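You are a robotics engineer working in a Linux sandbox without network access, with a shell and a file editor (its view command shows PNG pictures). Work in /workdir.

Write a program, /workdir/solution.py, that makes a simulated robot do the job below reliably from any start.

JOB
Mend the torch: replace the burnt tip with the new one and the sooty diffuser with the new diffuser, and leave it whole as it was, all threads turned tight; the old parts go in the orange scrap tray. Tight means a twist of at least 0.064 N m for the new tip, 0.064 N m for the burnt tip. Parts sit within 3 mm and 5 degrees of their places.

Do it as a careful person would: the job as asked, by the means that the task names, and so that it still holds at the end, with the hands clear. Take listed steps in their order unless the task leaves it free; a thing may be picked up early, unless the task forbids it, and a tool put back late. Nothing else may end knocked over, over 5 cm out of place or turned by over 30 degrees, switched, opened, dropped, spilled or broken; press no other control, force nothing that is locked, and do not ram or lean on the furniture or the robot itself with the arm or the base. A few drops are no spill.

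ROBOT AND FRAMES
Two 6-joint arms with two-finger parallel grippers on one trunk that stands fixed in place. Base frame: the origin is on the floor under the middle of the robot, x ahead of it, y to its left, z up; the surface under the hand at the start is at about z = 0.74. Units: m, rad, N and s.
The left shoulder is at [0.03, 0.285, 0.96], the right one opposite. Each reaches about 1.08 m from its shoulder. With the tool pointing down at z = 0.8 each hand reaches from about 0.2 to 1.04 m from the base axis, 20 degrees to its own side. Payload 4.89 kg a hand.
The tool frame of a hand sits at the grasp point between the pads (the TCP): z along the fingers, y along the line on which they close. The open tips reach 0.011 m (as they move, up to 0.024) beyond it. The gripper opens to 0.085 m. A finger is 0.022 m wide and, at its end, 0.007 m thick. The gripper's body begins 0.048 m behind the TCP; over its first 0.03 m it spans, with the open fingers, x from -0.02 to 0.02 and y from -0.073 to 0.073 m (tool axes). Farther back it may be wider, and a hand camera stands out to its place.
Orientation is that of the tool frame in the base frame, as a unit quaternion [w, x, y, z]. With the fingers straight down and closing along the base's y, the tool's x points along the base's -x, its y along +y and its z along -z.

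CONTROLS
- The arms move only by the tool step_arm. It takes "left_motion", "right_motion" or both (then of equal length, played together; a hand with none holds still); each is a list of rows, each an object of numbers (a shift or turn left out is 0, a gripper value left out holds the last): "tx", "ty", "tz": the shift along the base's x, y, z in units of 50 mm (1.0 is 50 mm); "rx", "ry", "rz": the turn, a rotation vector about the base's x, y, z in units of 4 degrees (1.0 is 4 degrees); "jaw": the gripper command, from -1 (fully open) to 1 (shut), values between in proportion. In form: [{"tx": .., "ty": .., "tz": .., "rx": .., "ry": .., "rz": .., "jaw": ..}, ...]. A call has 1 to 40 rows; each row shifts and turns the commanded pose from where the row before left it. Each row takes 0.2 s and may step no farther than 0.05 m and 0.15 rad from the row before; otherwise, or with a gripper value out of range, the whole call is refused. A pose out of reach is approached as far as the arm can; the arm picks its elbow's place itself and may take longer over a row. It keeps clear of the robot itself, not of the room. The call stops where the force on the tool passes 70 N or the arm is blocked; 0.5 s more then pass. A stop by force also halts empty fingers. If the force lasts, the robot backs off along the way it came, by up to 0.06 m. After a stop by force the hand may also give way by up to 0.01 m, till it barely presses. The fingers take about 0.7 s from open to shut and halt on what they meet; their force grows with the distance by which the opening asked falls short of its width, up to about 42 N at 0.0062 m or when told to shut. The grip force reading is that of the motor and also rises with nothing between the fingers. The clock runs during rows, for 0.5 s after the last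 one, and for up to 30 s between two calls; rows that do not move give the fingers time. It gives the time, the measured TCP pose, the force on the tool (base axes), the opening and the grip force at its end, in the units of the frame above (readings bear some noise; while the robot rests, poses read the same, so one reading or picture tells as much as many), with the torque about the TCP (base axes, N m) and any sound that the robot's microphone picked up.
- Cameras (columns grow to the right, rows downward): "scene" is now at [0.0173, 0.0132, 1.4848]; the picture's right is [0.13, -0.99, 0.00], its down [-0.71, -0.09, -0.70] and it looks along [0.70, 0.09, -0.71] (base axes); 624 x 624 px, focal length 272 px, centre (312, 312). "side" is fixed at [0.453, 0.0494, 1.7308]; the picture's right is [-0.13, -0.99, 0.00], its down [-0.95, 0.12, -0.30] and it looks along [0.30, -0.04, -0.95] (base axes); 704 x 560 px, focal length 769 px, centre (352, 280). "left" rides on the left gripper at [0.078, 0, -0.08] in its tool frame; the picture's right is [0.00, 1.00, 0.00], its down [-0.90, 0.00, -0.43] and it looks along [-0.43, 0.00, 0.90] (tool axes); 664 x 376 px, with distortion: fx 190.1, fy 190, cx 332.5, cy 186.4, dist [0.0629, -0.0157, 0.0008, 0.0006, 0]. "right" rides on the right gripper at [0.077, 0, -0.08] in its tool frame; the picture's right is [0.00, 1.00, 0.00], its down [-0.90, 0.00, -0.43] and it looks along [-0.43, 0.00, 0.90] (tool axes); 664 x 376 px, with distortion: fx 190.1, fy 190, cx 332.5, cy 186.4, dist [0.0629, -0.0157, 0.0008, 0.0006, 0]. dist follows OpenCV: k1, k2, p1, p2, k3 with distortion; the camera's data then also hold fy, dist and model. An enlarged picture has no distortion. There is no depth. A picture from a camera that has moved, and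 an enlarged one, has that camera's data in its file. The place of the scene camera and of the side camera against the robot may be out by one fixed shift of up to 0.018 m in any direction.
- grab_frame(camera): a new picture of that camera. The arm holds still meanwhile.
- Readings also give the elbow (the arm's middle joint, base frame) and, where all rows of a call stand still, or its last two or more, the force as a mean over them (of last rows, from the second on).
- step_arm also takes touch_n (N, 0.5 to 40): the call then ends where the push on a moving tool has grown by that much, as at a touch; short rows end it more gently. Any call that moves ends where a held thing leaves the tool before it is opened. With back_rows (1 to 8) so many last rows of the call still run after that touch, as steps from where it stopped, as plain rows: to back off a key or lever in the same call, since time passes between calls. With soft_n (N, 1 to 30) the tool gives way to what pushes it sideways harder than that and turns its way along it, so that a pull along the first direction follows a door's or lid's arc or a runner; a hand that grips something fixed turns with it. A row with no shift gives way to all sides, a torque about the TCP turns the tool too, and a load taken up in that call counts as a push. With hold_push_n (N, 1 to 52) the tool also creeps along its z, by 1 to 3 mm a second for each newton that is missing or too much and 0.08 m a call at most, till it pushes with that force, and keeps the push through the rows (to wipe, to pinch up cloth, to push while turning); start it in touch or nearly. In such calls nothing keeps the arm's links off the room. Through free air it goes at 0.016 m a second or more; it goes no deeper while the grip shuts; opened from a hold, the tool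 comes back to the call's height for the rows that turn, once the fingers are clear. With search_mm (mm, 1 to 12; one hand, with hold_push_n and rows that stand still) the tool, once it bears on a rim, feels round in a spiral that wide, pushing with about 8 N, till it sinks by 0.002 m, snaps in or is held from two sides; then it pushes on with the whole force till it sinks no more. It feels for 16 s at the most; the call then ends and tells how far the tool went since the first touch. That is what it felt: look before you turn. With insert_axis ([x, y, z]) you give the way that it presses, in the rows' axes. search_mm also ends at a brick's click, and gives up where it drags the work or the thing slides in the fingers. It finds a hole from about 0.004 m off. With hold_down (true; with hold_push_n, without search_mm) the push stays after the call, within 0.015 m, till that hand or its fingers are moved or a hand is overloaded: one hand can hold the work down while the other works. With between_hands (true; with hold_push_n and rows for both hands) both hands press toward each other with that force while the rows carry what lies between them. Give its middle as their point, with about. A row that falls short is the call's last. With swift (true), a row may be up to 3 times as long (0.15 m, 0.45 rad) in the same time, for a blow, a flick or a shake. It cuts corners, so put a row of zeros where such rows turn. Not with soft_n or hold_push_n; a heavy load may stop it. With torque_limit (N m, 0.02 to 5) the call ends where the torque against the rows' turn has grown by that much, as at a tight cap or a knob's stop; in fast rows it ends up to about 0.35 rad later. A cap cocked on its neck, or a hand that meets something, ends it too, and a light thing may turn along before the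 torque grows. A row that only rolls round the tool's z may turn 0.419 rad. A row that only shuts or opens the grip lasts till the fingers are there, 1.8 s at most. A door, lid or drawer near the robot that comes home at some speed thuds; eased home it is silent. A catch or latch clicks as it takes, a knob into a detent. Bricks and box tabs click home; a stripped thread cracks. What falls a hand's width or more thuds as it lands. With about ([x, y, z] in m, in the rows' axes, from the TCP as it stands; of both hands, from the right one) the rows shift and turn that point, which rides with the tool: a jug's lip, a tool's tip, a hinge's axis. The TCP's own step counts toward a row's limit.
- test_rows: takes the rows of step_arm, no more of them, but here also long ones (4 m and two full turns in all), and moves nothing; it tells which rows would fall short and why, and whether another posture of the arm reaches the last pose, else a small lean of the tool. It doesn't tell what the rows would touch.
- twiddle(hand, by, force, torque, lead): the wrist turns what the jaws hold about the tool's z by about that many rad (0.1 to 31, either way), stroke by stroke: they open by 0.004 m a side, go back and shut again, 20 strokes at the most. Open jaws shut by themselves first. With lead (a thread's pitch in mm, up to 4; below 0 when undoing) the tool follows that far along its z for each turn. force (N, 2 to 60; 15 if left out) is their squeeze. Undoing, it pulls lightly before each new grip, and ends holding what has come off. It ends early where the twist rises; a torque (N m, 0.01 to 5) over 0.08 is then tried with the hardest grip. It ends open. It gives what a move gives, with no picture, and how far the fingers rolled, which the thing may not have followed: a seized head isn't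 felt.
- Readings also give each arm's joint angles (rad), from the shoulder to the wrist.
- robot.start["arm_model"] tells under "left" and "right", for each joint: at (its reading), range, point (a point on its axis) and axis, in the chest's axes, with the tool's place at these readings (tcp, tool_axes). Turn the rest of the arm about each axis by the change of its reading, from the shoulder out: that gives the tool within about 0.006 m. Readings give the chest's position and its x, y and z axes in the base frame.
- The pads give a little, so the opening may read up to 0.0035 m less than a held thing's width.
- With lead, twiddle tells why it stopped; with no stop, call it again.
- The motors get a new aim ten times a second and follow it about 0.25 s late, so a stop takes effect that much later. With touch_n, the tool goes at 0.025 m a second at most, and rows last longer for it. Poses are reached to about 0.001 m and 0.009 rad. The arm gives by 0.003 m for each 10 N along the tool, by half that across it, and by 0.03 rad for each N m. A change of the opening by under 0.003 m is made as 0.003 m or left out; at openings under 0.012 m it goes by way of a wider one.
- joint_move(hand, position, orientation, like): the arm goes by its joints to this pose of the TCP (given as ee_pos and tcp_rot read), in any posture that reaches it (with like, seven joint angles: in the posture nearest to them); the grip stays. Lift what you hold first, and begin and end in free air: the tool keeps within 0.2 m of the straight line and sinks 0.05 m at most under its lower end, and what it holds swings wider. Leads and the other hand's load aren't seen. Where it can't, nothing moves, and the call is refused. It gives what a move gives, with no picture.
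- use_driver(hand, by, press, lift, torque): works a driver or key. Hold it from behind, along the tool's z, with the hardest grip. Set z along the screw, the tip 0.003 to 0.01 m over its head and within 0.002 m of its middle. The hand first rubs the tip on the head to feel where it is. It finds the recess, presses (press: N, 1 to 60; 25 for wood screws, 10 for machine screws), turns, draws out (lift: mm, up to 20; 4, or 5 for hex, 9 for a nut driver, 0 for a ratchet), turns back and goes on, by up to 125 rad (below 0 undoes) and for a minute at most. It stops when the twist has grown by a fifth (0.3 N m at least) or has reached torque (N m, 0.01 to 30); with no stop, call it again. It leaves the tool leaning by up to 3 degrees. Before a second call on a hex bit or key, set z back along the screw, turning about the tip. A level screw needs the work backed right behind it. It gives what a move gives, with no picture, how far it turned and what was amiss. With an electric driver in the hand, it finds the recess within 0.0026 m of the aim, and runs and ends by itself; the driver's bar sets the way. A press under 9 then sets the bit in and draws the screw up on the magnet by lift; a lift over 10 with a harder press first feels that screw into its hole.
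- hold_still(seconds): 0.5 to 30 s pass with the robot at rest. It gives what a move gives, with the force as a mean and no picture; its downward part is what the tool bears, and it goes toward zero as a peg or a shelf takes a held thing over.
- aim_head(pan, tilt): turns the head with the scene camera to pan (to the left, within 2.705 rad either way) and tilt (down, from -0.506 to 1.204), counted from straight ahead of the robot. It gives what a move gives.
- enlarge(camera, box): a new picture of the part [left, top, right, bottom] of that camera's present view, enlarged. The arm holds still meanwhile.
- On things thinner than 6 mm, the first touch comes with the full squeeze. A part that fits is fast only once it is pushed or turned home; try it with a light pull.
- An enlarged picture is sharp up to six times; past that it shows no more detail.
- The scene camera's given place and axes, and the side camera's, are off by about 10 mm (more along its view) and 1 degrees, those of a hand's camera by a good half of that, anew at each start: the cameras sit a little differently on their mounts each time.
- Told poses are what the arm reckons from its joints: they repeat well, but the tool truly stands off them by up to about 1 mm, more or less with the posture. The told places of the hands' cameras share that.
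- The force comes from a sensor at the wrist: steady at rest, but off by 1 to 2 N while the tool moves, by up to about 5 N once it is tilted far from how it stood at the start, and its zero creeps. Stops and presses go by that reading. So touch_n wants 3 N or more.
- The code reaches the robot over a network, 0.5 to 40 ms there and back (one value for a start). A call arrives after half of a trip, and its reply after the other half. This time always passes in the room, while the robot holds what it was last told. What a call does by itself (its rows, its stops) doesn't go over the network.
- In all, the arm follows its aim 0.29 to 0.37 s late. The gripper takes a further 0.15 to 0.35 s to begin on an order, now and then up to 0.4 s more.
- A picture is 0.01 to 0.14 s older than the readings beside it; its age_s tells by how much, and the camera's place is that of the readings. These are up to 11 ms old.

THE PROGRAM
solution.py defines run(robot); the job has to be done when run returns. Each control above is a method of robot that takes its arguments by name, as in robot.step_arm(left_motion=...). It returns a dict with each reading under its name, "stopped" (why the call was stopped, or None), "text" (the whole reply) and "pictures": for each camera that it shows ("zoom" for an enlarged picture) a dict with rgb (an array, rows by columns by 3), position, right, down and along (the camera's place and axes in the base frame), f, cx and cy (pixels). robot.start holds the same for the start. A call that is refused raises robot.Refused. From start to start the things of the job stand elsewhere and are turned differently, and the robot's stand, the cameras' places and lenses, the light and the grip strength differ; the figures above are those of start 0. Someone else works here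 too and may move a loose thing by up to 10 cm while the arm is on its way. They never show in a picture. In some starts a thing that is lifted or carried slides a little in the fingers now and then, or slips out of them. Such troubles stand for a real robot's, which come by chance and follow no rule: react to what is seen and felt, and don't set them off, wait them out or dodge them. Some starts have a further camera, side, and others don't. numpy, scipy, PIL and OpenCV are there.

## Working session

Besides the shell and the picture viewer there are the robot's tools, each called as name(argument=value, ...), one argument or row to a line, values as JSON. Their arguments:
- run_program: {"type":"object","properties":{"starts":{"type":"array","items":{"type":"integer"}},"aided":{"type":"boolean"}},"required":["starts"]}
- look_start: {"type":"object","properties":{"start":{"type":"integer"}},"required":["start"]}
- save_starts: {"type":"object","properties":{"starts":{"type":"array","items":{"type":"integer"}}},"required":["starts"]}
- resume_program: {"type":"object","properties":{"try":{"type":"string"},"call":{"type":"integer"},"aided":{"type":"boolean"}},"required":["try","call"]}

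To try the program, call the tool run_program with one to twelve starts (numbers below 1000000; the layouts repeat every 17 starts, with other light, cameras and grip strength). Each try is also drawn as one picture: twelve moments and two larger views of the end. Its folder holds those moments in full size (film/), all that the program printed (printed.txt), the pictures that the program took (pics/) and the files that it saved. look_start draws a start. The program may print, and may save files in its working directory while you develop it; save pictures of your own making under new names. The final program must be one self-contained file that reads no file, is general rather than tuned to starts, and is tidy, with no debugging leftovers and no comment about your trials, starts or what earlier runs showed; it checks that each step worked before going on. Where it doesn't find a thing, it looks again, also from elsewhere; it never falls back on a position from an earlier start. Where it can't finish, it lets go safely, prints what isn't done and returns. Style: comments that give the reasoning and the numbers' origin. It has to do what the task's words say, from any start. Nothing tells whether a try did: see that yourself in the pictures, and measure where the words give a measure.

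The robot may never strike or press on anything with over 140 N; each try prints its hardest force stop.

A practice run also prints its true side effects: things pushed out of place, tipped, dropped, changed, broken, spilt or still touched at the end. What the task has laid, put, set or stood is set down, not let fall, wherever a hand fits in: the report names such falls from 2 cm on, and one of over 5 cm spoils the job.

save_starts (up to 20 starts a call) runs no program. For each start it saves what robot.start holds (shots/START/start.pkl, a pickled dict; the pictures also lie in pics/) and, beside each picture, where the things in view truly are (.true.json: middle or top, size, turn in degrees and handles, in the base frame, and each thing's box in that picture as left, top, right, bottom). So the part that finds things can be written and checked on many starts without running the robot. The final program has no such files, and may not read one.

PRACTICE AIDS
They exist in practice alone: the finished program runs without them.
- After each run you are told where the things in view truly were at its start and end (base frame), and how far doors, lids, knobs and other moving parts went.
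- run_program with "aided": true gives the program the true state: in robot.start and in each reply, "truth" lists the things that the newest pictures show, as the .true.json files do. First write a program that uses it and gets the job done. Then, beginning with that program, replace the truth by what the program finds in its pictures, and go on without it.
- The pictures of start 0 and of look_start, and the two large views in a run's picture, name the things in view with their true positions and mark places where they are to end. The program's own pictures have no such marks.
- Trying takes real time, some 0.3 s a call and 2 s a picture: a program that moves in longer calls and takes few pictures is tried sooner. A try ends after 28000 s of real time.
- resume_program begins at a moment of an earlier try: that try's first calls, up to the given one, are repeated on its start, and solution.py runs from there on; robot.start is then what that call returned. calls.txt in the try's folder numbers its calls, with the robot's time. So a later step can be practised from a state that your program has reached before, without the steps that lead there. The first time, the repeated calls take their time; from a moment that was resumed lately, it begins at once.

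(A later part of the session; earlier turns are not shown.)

```bash
cd /workdir; grep -n "STEP\|SETBACK" runs/009_start8/log.txt; dev/lg 009_start8 20 75 260
```

```text
3:[   0.0 #0] STEP survey
41:[  81.1 #38] STEP remove_nozzle
58:[ 114.0 #53] STEP discard burnt tip
91:[ 287.3 #81] STEP discard sooty diffuser
112:[ 342.1 #109] SETBACK the tray is not in sight
114:[ 343.5 #110] STEP discard sooty diffuser
137:[ 398.4 #133] STEP fit_diffuser
172:[ 439.7 #158] STEP fit_tip
244:[ 642.4 #215] STEP fit_nozzle
[48.6 #20] . r [0.6833 -0.0498 0.9358] yaw 20 tilt 0.2 err [0. 0. -0.2] 0.3 w 85.1 F [0.1 -0.5 -0.6] Tz 0.0 q7 0.00 
[50.3 #21] . r [0.6832 -0.0498 0.9359] yaw 20 tilt 0.2 err [-0.1 0. -0.1] 0.3 w 14.0 F [-0.5 -0.7 -0.5] Tz 0.0 q7 0.00 
[54.3 #22] . r [0.6833 -0.0495 0.9216] yaw 20 tilt 0.2 err [0. 0.3 9.6] 0.3 w 14.0 F [0.2 -0.6 0.4] Tz 0.02 q7 0.00 stopped in row 17 (right hand): TOUCH
[55.6 #23] . r [0.6831 -0.0496 0.9364] yaw 20 tilt 0.2 err [-0.2 0.2 -0.2] 0.3 w 14.0 F [-0.2 -1. -0.9] Tz 0.0 q7 0.00 
[55.6 #23] FIT 2 cal2 nozzle [0.6833 -0.0498 0.8612] axis [0. 0. 1.] score 0.58 sharp 0.91 moved [0. 0. 0.] [0. 0. 0.] vs truth [-0.7 0.2 0.2]
[55.6 #23] table 0.7402 mount [-0.8159 -0.7315 0.2313] [-0.2611 0.0452 -0.1282]
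[57.2 #24] . r [0.636 -0.068 0.9602] yaw 20 tilt 0.2 err [-0.1 -0.2 0. ] 0.3 w 14.0 F [-0.6 -0.7 -0.7] Tz 0.0 q7 -0.00 
[59.4 #25] . r [0.6361 -0.0679 0.9601] yaw 20 tilt 0.2 err [-0. -0.1 -0.1] 0.3 w 85.1 F [0. -0.2 -0.7] Tz 0.0 q7 -0.00 
[59.4 #26] FIT 3 plate plate [0.6833 -0.0498 0.7402] axis [0. 0. 1.] score 0.85 sharp 0.93 moved [0. 0. 0.] [0. 0. -15.2]
[59.4 #26] SURVEY {'torch': (array([0.6833, -0.0498, 0.7402]), 90), 'plate': (array([0.6833, -0.0498, 0.7402]), 90), 'nozzle': (array([0.6833, -0.0498, 0.8612]), 90), 'leaflet': (array([0.8396, 0.0377, 0.74 ]), -13), 'burnt tip': (array([0.6833, -0.0498, 0.874
[59.4 #26] FIND new tip None
[61.1 #27] . r [0.6832 -0.0499 0.9603] yaw 20 tilt 0.2 err [-0.1 -0.1 0.1] 0.3 w 85.1 F [-0. -0.9 -0.4] Tz 0.01 q7 -0.00 
[61.1 #28] sightings [array([0.6882, -0.2919, 0.7525]), array([0.5526, 0.1964, 0.7525])]
[65.7 #29] . r [0.6881 -0.2921 0.8448] yaw -60 tilt -0.0 err [-0.1 -0.2 -0.4] 0.2 w 85.1 F [-0.1 -0.1 -0.6] Tz 0.01 q7 1.04 
[69.5 #31] . r [0.688 -0.2921 0.8448] yaw -1 tilt 0.0 err [-0.2 -0.2 -0.4] 0.2 w 85.1 F [-0.2 0. -0.9] Tz 0.0 q7 0.00 
[69.5 #32] FIT 4 locate new tip [0.6904 -0.2966 0.7455] axis [-0.943 -0.333 -0.01 ] score 0.96 sharp 1.00 moved [0.7 5.2 -0.9] [-4.4 0.6 0. ] vs truth [-0.6 0.4 -0.5]
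[69.5 #32] FIND new diffuser None
[72.9 #33] . r [0.6833 -0.05 0.9596] yaw 20 tilt -0.1 err [0. -0.2 -0.6] 0.3 w 85.1 F [-0.5 -1.1 -0.8] Tz 0.0 q7 0.00 
[72.9 #34] sightings [array([0.6214, -0.2337, 0.7475])]
[77.3 #35] . r [0.6209 -0.2342 0.8452] yaw -55 tilt -0.0 err [-0.5 -0.5 0. ] 0.3 w 85.1 F [-0.3 -0.2 -0.2] Tz 0.0 q7 1.05 
[81.1 #37] . r [0.6214 -0.2341 0.845 ] yaw 5 tilt 0.0 err [-0. -0.4 -0.2] 0.1 w 85.1 F [-0. 0.2 -0.8] Tz 0.01 q7 0.00 
[81.1 #38] FIT 5 locate new diffuser [0.6222 -0.2303 0.7509] axis [0. 0. 1.] score 0.86 sharp 1.00 moved [0.8 3.4 -0.3] [0. 0. 0.] vs truth [-0.8 0.7 -0.1]
[81.1 #38] STEP remove_nozzle
[81.1 #38] FIND nozzle [0.6833 -0.0498 0.8612]
[84.1 #39] . r [0.6833 -0.05 0.9505] yaw 20 tilt 0.2 err [0. -0.2 0.3] 0.4 w 85.1 F [-0.4 -0.2 -0.4] Tz 0.0 q7 0.01 
[84.1 #40] FIT 6 ontorch nozzle [0.6833 -0.0497 0.8614] axis [0.004 0. 1. ] score 0.90 sharp 0.98 moved [0.2 0. 0.2] [0.2 0. 0. ] vs truth [-0.7 0.3 0.4]
[85.5 #41] . r [0.6833 -0.0501 0.9362] yaw 20 tilt 0.2 err [0. -0.3 0.4] 0.4 w 85.1 F [-0.1 -0.7 0.3] Tz 0.01 q7 0.01 
[86.9 #42] . r [0.6832 -0.0501 0.9362] yaw 20 tilt 0.2 err [-0.1 -0.3 0.4] 0.4 w 41.2 F [-0.2 -0.8 0.6] Tz 0.01 q7 0.01 
[90.2 #43] . r [0.6833 -0.0497 0.8722] yaw 20 tilt 0.2 err [0. 0.1 0.4] 0.4 w 41.2 F [0.8 0.1 -0.6] Tz 0.01 q7 0.01 
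[91.7 #44] . r [0.6834 -0.0499 0.8723] yaw 20 tilt 0.1 err [0.1 -0.1 0.5] 0.4 w 26.9 F [0.8 -0.6 -0.5] Tz -0.01 q7 0.01 
[97.7 #45] . r [0.683 -0.0496 0.9525] yaw 20 tilt 0.2 err [-0.3 0.2 0.9] 0.4 w 26.9 F [-0.1 -0.7 -2.7] Tz 0.0 q7 0.01 heard: pop
[100.2 #46] . r [0.5051 -0.1154 0.9614] yaw 20 tilt 0.2 err [0.3 -0.4 1.2] 0.4 w 26.9 F [0.1 -0.3 -1.6] Tz 0.0 q7 0.00 
[100.2 #47] PUT nozzle [0.5049 -0.115 0.7871] [20.0575 0.1325]
[102.6 #48] . r [0.5046 -0.1146 0.8246] yaw 20 tilt 0.2 err [-0.3 0.4 1.5] 0.4 w 26.9 F [-0.1 -0.4 -1.8] Tz 0.01 q7 0.01 
[104.4 #49] . r [0.5045 -0.1149 0.8047] yaw 20 tilt 0.2 err [-0.4 0.1 1.6] 0.4 w 26.9 F [-0.2 0.1 -1.4] Tz 0.01 q7 0.01 
[108.5 #50] . r [0.5052 -0.1152 0.7873] yaw 20 tilt 0.1 err [0.3 -0.2 31.5] 0.4 w 26.9 F [-0.3 -0.2 0.3] Tz 0.0 q7 0.01 stopped in row 18 (right hand): TOUCH
[109.8 #51] . r [0.5043 -0.115 0.7881] yaw 20 tilt 0.2 err [-0.6 -0. 0.3] 0.4 w 26.9 F [-0.2 -0.2 -1.8] Tz 0.0 q7 0.01 
[111.1 #52] . r [0.5044 -0.1149 0.7882] yaw 20 tilt 0.2 err [-0.5 0.1 0.4] 0.4 w 37.3 F [-0.1 -0.2 -0.9] Tz 0.0 q7 0.01 
[114.0 #53] . r [0.5044 -0.1152 0.8647] yaw 20 tilt 0.2 err [-0.5 -0.2 -0.1] 0.4 w 37.3 F [0. -0.3 -0.8] Tz -0.02 q7 0.01 
[114.0 #53] STEP discard burnt tip
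[114.0 #53] FIND burnt tip [0.6833 -0.0498 0.8747]
[116.6 #54] . r [0.6825 -0.0498 0.9501] yaw 20 tilt 0.2 err [-0.8 0. -0.1] 0.4 w 37.3 F [-0.6 -0.5 -1. ] Tz -0.02 q7 0.01 
[118.3 #55] . r [0.683 -0.0498 0.9504] yaw 20 tilt 0.2 err [-0.3 0. 0.2] 0.4 w 85.1 F [-0.5 -0.3 -1. ] Tz 0.0 q7 0.01 
[118.3 #56] FIT 7 ontorch burnt tip [0.6832 -0.0497 0.8734] axis [0.026 0.012 1. ] score 0.76 sharp 1.00 moved [0.2 0.1 -1.3] [1.5 0.7 0. ] vs truth [-0.8 0.3 -1.6]
[119.7 #57] . r [0.6831 -0.0498 0.9307] yaw 20 tilt 0.2 err [-0.2 0. 0.4] 0.4 w 85.1 F [0.3 0.2 -0.8] Tz 0.01 q7 0.01 
[121.3 #58] . r [0.683 -0.0497 0.9308] yaw 20 tilt 0.2 err [-0.3 0.1 0.5] 0.4 w 26.0 F [0. 0.2 -0.5] Tz 0.01 q7 0.01 
[123.8 #59] . r [0.6832 -0.0494 0.891 ] yaw 20 tilt 0.2 err [-0.1 0.4 0.7] 0.4 w 26.0 F [-0.7 0.2 -0.3] Tz 0.0 q7 0.01 
[125.1 #60] . r [0.6831 -0.0503 0.8902] yaw 20 tilt 0.2 err [-0.3 -0.1 0.5] 0.4 w 26.0 F [-0.2 -0. -0. ] Tz 0.0 q7 0.01 
[126.3 #61] . r [0.6831 -0.0503 0.8902] yaw 20 tilt 0.2 err [-0.4 -0.5 0.4] 0.4 w 26.0 F [-0.2 -0.1 -0. ] Tz 0.0 q7 0.01 
[127.6 #62] . r [0.683 -0.0492 0.8902] yaw 20 tilt 0.2 err [-0.7 0.3 0.4] 0.4 w 26.0 F [0.3 -0.2 -0.2] Tz 0.0 q7 0.01 
[194.3 #63] . r [0.6835 -0.0498 0.8945] yaw -190 tilt 0.4 err [-0.2 -0.3 4.7] 149.8 w 18.4 F [-0.3 -0.1 -1. ] Tz 0.01 q7 -2.62 fingers rolled: -15.184 | strokes: 6
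[253.9 #64] . r [0.6848 -0.0494 0.9019] yaw -190 tilt 0.8 err [1.3 0.4 7.4] 0.6 w 12.0 F [0. -0.5 -0.9] Tz 0.0 q7 -2.62 fingers rolled: -12.566 | strokes: 5 | stopped: it has come off its thread and is still held
[254.8 #65] . r [0.6847 -0.0494 0.9018] yaw -190 tilt 0.8 err [-0.1 0. -0.1] 0.0 w 12.0 F [0.2 -0.5 -0.6] Tz 0.0 q7 -2.62 
[256.2 #66] . r [0.6845 -0.0495 0.9124] yaw -190 tilt 0.8 err [-0.3 -0.1 -0.1] 0.0 w 12.0 F [0.5 0.3 -1.3] Tz -0.01 q7 -2.62 
[263.2 #67] . r [0.6313 0.1687 0.9598] yaw 36 tilt 0.1 err [0.1 -0. -0.4] 0.2 w 12.0 F [-0.4 -0.2 -0.8] Tz -0.01 q7 0.00 
[263.2 #68] TRAY [0.6269 0.1628 0.7402] 125
[263.2 #68] PUT burnt tip [0.6159 0.1795 0.7794] [37.7366 0.7895]
[265.5 #69] . r [0.6154 0.1796 0.8154] yaw 37 tilt 0.7 err [-0.5 0.1 -0. ] 0.3 w 12.0 F [0.1 -0.2 -0.6] Tz 0.01 q7 0.01 
[267.4 #70] . r [0.6152 0.1791 0.7958] yaw 37 tilt 0.7 err [-0.7 -0.4 0.4] 0.3 w 12.0 F [-0.6 0.6 -0.8] Tz 0.01 q7 0.01 
[271.1 #71] . r [0.6158 0.1793 0.7798] yaw 37 tilt 0.7 err [-0.1 -0.2 18.9] 0.3 w 12.0 F [0.1 -1.2 -0.2] Tz 0.01 q7 0.01 stopped in row 16 (right hand): TOUCH
[272.4 #72] . r [0.6158 0.1793 0.7798] yaw 37 tilt 0.7 err [-0.1 -0.2 -0.5] 0.3 w 12.0 F [0.3 -1.1 -0.1] Tz 0.01 q7 0.01 
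[273.6 #73] . r [0.6158 0.1793 0.7798] yaw 37 tilt 0.7 err [-0.1 -0.2 -0.5] 0.3 w 22.3 F [0.3 -1. -0.2] Tz 0.01 q7 0.01 
[275.7 #74] . r [0.6155 0.1792 0.822 ] yaw 37 tilt 0.7 err [-0.4 -0.3 -0.3] 0.3 w 22.3 F [-0.2 -0.7 -1.5] Tz 0.0 q7 0.01 
[278.0 #75] . r [0.6265 0.162 0.9602] yaw 36 tilt 0.1 err [-0.4 -0.8 0. ] 0.1 w 22.3 F [-0.9 0. -1.1] Tz -0.01 q7 0.00 
```

```bash
cd /workdir; for r in 010_start5 010_start13; do grep -h -B1 "SEARCHED\|INSERT\|INHAND\|OFFSET" runs/$r/log.txt | grep -v "^--" | grep "SEARCHED\|INSERT\|INHAND\|OFFSET\|search\|sank\|felt" | sed -E 's/([0-9]\.[0-9]{2})[0-9]+/\1/g; s/ +/ /g; s/\[ /[/g; s/\. r \[.*q7//; s/exp .*foot diff/footdiff/' | cut -c1-240; done
```

```text
[342.2 #112] OFFSET new diffuser (1, 0, 0)
[359.0 #123] INHAND new diffuser footdiff [0.00 -0.89 0.89]
[363.5 #125] INSERT new diffuser raised 15.80 [0.52 0.24]
[369.3 #126]  0.00 the right tool went since the first touch: [-0.00, -0.00, 0.0] | stopped in row 10 (right hand): it sank and bears again, or is held from two sides; the commanded pose is now the measured one
[369.3 #126] SEARCHED new diffuser raised -0.79 [-0.40 0.01]
[372.9 #127] OFFSET new diffuser (0, -1.5, 0)
[374.2 #129] INHAND new diffuser footdiff [0.03 -0.09 0.34]
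[381.4 #134] INSERT new diffuser raised 22.86 [-0.3 -1.98]
[387.6 #135]  0.00 the right tool went since the first touch: [-0.00, 0.00, -0.02] | stopped in row 10 (right hand): it sank and bears again, or is held from two sides; the commanded pose is now the measured one
[387.6 #135] SEARCHED new diffuser raised -0.72 [-0.24 0.15 ]
[391.2 #136] OFFSET new diffuser (-2.5, 0, 0)
[392.5 #138] INHAND new diffuser footdiff [0.01 -0.00 -0.35]
[399.6 #143] INSERT new diffuser raised 23.12 [-2.26 0.54]
[406.4 #144]  0.00 the right tool went since the first touch: [0.00, -0.00, -0.02] | stopped in row 10 (right hand): it sank and bears again, or is held from two sides; the commanded pose is now the measured one
[406.4 #144] SEARCHED new diffuser raised -0.88 [0.02 -0.30]
[411.3 #147] INHAND new diffuser footdiff [0.00 -0.20 -0.12]
[418.5 #149] INSERT new diffuser raised -0.56 [-0.05 0.31]
[432.3 #158] OFFSET new tip (1, 0, 0)
[450.1 #169] INHAND new tip footdiff [-0.01 -0.20 0.14]
[457.2 #174] INSERT new tip raised 9.05 [1.21 0.63]
[462.3 #175]  -0.00 the right tool went since the first touch: [-0.00, 0.00, -0.00] | stopped in row 10 (right hand): it sank and bears again, or is held from two sides; the commanded pose is now the measured one
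[462.3 #175] SEARCHED new tip raised 4.75 [-0.46 0.86]
[464.6 #176] OFFSET new tip (0, -1.5, 0)
[465.8 #178] INHAND new tip footdiff [0.00 0.18 0.31]
[472.8 #183] INSERT new tip raised 8.53 [-0.03 -0.96]
[480.9 #184]  0.00 the right tool went since the first touch: [-0.00, 0.00, -0.00] | stopped in row 10 (right hand): it sank and bears again, or is held from two sides; the commanded pose is now the measured one
[480.9 #184] SEARCHED new tip raised 4.63 [-0.42 1.03]
[483.1 #185] OFFSET new tip (-2.5, 0, 0)
[484.4 #187] INHAND new tip footdiff [-0.01 -0.18 0.07]
[491.6 #192] INSERT new tip raised 8.46 [-2.75 0.36]
[498.7 #193]  0.00 the right tool went since the first touch: [0.00, 0.00, -0.00] | stopped in row 10 (right hand): it sank and bears again, or is held from two sides; the commanded pose is now the measured one
[498.7 #193] SEARCHED new tip raised 4.65 [-0.74 0.78]
[502.2 #196] INHAND new tip footdiff [-0.00 -0.08 -0.08]
[509.6 #201] INSERT new tip raised 4.74 [-0.22 0.50]
[639.5 #219] OFFSET nozzle (1, 0, 0)
[655.3 #227] INHAND nozzle footdiff [0.03 -1.1 0.79]
[672.6 #233] INSERT nozzle raised 10.50 [0.11 0.04]
[678.2 #234] OFFSET nozzle (0, -1.5, 0)
[679.5 #236] INHAND nozzle footdiff [0.02 0.45 -0.34 ]
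[691.7 #241] INSERT nozzle raised 37.55 [0.33 -0.88]
[698.2 #242]  0.01 the right tool went since the first touch: [-0.00, 0.00, -0.03] | stopped in row 10 (right hand): it sank and bears again, or is held from two sides; the commanded pose is now the measured one
[698.2 #242] SEARCHED nozzle raised 4.94 [-0.01 0.45]
[704.3 #243] OFFSET nozzle (-2.5, 0, 0)
[705.5 #245] INHAND nozzle footdiff [-0.00 -0.26 0.04]
[717.8 #250] INSERT nozzle raised 37.40 [-2.12 0.70]
[725.0 #251]  0.01 the right tool went since the first touch: [0.00, -0.00, -0.03] | stopped in row 10 (right hand): it sank and bears again, or is held from two sides; the commanded pose is now the measured one
[725.0 #251] SEARCHED nozzle raised 4.90 [-0.07 0.10]
[732.3 #254] INHAND nozzle footdiff [0.03 -0.03 -0.03 ]
[746.6 #258] INSERT nozzle raised 12.14 [0.00 0.04]
[355.8 #119] OFFSET new diffuser (1, 0, 0)
[370.8 #129] INHAND new diffuser footdiff [0.04 0.75 0.33]
[375.8 #131] INSERT new diffuser raised 12.86 [0.56 0.53]
[381.0 #132]  0.00 the right tool went since the first touch: [-0.00, -0.00, -0.01] | stopped in row 10 (right hand): it sank and bears again, or is held from two sides; the commanded pose is now the measured one
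[381.0 #132] SEARCHED new diffuser raised -0.33 [-0.06 0.26]
[384.6 #133] OFFSET new diffuser (0, -1.5, 0)
[385.9 #135] INHAND new diffuser footdiff [0.00 0.13 -0.34]
[390.3 #138] INSERT new diffuser raised 24.00 [0.17 -1.81]
[396.4 #139]  -0.00 the right tool went since the first touch: [-0.00, 0.00, -0.02] | stopped in row 10 (right hand): it sank and bears again, or is held from two sides; the commanded pose is now the measured one
[396.4 #139] SEARCHED new diffuser raised 0.10 [-0.36 0.57]
[399.9 #140] OFFSET new diffuser (-2.5, 0, 0)
[401.1 #142] INHAND new diffuser footdiff [0.02 -0.12 0.53]
[408.2 #147] INSERT new diffuser raised 23.37 [-2.53 -0.05]
[414.8 #148]  -0.00 the right tool went since the first touch: [0.00, 0.00, -0.02] | stopped in row 10 (right hand): it sank and bears again, or is held from two sides; the commanded pose is now the measured one
[414.8 #148] SEARCHED new diffuser raised -0.42 [-0.21 0.27]
[419.7 #151] INHAND new diffuser footdiff [0.01 0.19 -0.27]
[427.3 #155] INSERT new diffuser raised 12.65 [-0.10 0.14]
[430.9 #156]  0.00 the right tool went since the first touch: [-0.00, 0.00, -0.01] | stopped in row 10 (right hand): it sank and bears again, or is held from two sides; the commanded pose is now the measured one
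[430.9 #156] SEARCHED new diffuser raised -0.05 [-0.20 1.31]
[440.7 #165] OFFSET new diffuser (1, 0, 0)
[455.6 #175] INHAND new diffuser footdiff [0.02 0.61 2.35 ]
[459.3 #177] INSERT new diffuser raised 20.55 [0.24 -0.02 ]
[465.8 #178]  0.01 the right tool went since the first touch: [-0.00, 0.00, -0.01] | stopped in row 10 (right hand): it sank and bears again, or is held from two sides; the commanded pose is now the measured one
[465.8 #178] SEARCHED new diffuser raised -0.15 [0.08 0.59]
[469.2 #179] OFFSET new diffuser (0, -1.5, 0)
[470.4 #181] INHAND new diffuser footdiff [0.01 0.15 0.36]
[477.5 #186] INSERT new diffuser raised 23.28 [-0.58 -1.36]
[483.6 #187]  -0.00 the right tool went since the first touch: [0.00, 0.00, -0.01] | stopped in row 10 (right hand): it sank and bears again, or is held from two sides; the commanded pose is now the measured one
[483.6 #187] SEARCHED new diffuser raised 12.28 [0.43 0.20]
[486.4 #188] OFFSET new diffuser (-2.5, 0, 0)
[487.7 #190] INHAND new diffuser footdiff [0.06 -0.07 0.18]
[494.9 #195] INSERT new diffuser raised 23.19 [-2.92 -0.23]
[502.8 #196]  -0.00 the right tool went since the first touch: [0.00, 0.00, -0.02] | stopped in row 10 (right hand): it sank and bears again, or is held from two sides; the commanded pose is now the measured one
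[502.8 #196] SEARCHED new diffuser raised -0.89 [-0.20 0.33]
[507.7 #199] INHAND new diffuser footdiff [0.06 -0.27 -0.51]
[517.7 #203] INSERT new diffuser raised -0.08 [-0.06 -0.04]
[531.4 #212] OFFSET new tip (1, 0, 0)
[545.7 #220] INHAND new tip footdiff [-0.06 0.77 0.59]
[553.0 #225] INSERT new tip raised 6.89 [0.31 0.50]
[555.2 #226] OFFSET new tip (0, -1.5, 0)
[556.5 #228] INHAND new tip footdiff [-0.10 -0.16 -0.18]
[563.7 #233] INSERT new tip raised 8.88 [0.28 -2.27]
[572.3 #234]  0.00 the right tool went since the first touch: [0.00, 0.00, -0.00] | stopped in row 10 (right hand): it sank and bears again, or is held from two sides; the commanded pose is now the measured one
[572.3 #234] SEARCHED new tip raised 4.78 [0.08 0.42]
[574.6 #235] OFFSET new tip (-2.5, 0, 0)
[575.8 #237] INHAND new tip footdiff [-0.06 -0.04 0.39]
[581.8 #241] INSERT new tip raised 8.28 [-2.53 0.10 ]
[590.5 #242]  -0.00 the right tool went since the first touch: [0.00, 0.00, -0.00] | stopped in row 10 (right hand): it sank and bears again, or is held from two sides; the commanded pose is now the measured one
[590.5 #242] SEARCHED new tip raised 4.49 [0.02 0.53]
[594.0 #245] INHAND new tip footdiff [-0.07 0.08 0.17]
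[602.1 #250] INSERT new tip raised 4.31 [-0.24 0.64]
[744.9 #280] OFFSET nozzle (1, 0, 0)
[763.1 #289] INHAND nozzle footdiff [-0.04 0.26 0.11]
[780.5 #295] INSERT nozzle raised 10.47 [0.07 0.32]
[786.1 #296] OFFSET nozzle (0, -1.5, 0)
[787.4 #298] INHAND nozzle footdiff [-0.02 -0.01 0.12]
[799.6 #303] INSERT nozzle raised 37.95 [0.81 -2.18]
[806.9 #304]  0.00 the right tool went since the first touch: [0.00, 0.00, -0.03] | stopped in row 10 (right hand): it sank and bears again, or is held from two sides; the commanded pose is now the measured one
[806.9 #304] SEARCHED nozzle raised 4.65 [0.09 0.19]
[812.9 #305] OFFSET nozzle (-2.5, 0, 0)
[814.2 #307] INHAND nozzle footdiff [-0.08 0.02 -0.13 ]
[826.3 #312] INSERT nozzle raised 37.78 [-1.63 0.05]
[833.8 #313]  0.01 the right tool went since the first touch: [0.00, 0.00, -0.03] | stopped in row 10 (right hand): it sank and bears again, or is held from two sides; the commanded pose is now the measured one
[833.8 #313] SEARCHED nozzle raised 4.78 [0.06 0.29]
[842.1 #316] OFFSET nozzle (1, 0, 0)
[843.4 #318] INHAND nozzle footdiff [-0.03 0.09 0.25]
[860.2 #324] INSERT nozzle raised 13.02 [0.60 0.38]
[865.6 #325] OFFSET nozzle (0, -1.5, 0)
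[866.9 #327] INHAND nozzle footdiff [-0.02 -0.08 -0.01]
[879.2 #332] INSERT nozzle raised 37.54 [0.36 -1.48]
[884.9 #333]  0.00 the right tool went since the first touch: [0.00, 0.00, -0.03] | stopped in row 10 (right hand): it sank and bears again, or is held from two sides; the commanded pose is now the measured one
[884.9 #333] SEARCHED nozzle raised 4.74 [0.21 0.32]
[891.0 #334] OFFSET nozzle (-2.5, 0, 0)
[892.2 #336] INHAND nozzle footdiff [0.01 -0.25 -0.05]
[900.7 #338] INSERT nozzle raised 37.80 [-2.30 -0.01]
[908.5 #339]  -0.01 the right tool went since the first touch: [0.00, -0.00, -0.03] | stopped in row 10 (right hand): it sank and bears again, or is held from two sides; the commanded pose is now the measured one
[908.5 #339] SEARCHED nozzle raised 4.80 [0.27 0.03]
[915.8 #342] INHAND nozzle footdiff [-0.01 0.29 0.09]
[933.2 #348] INSERT nozzle raised 10.01 [0.06 0.30 ]
```

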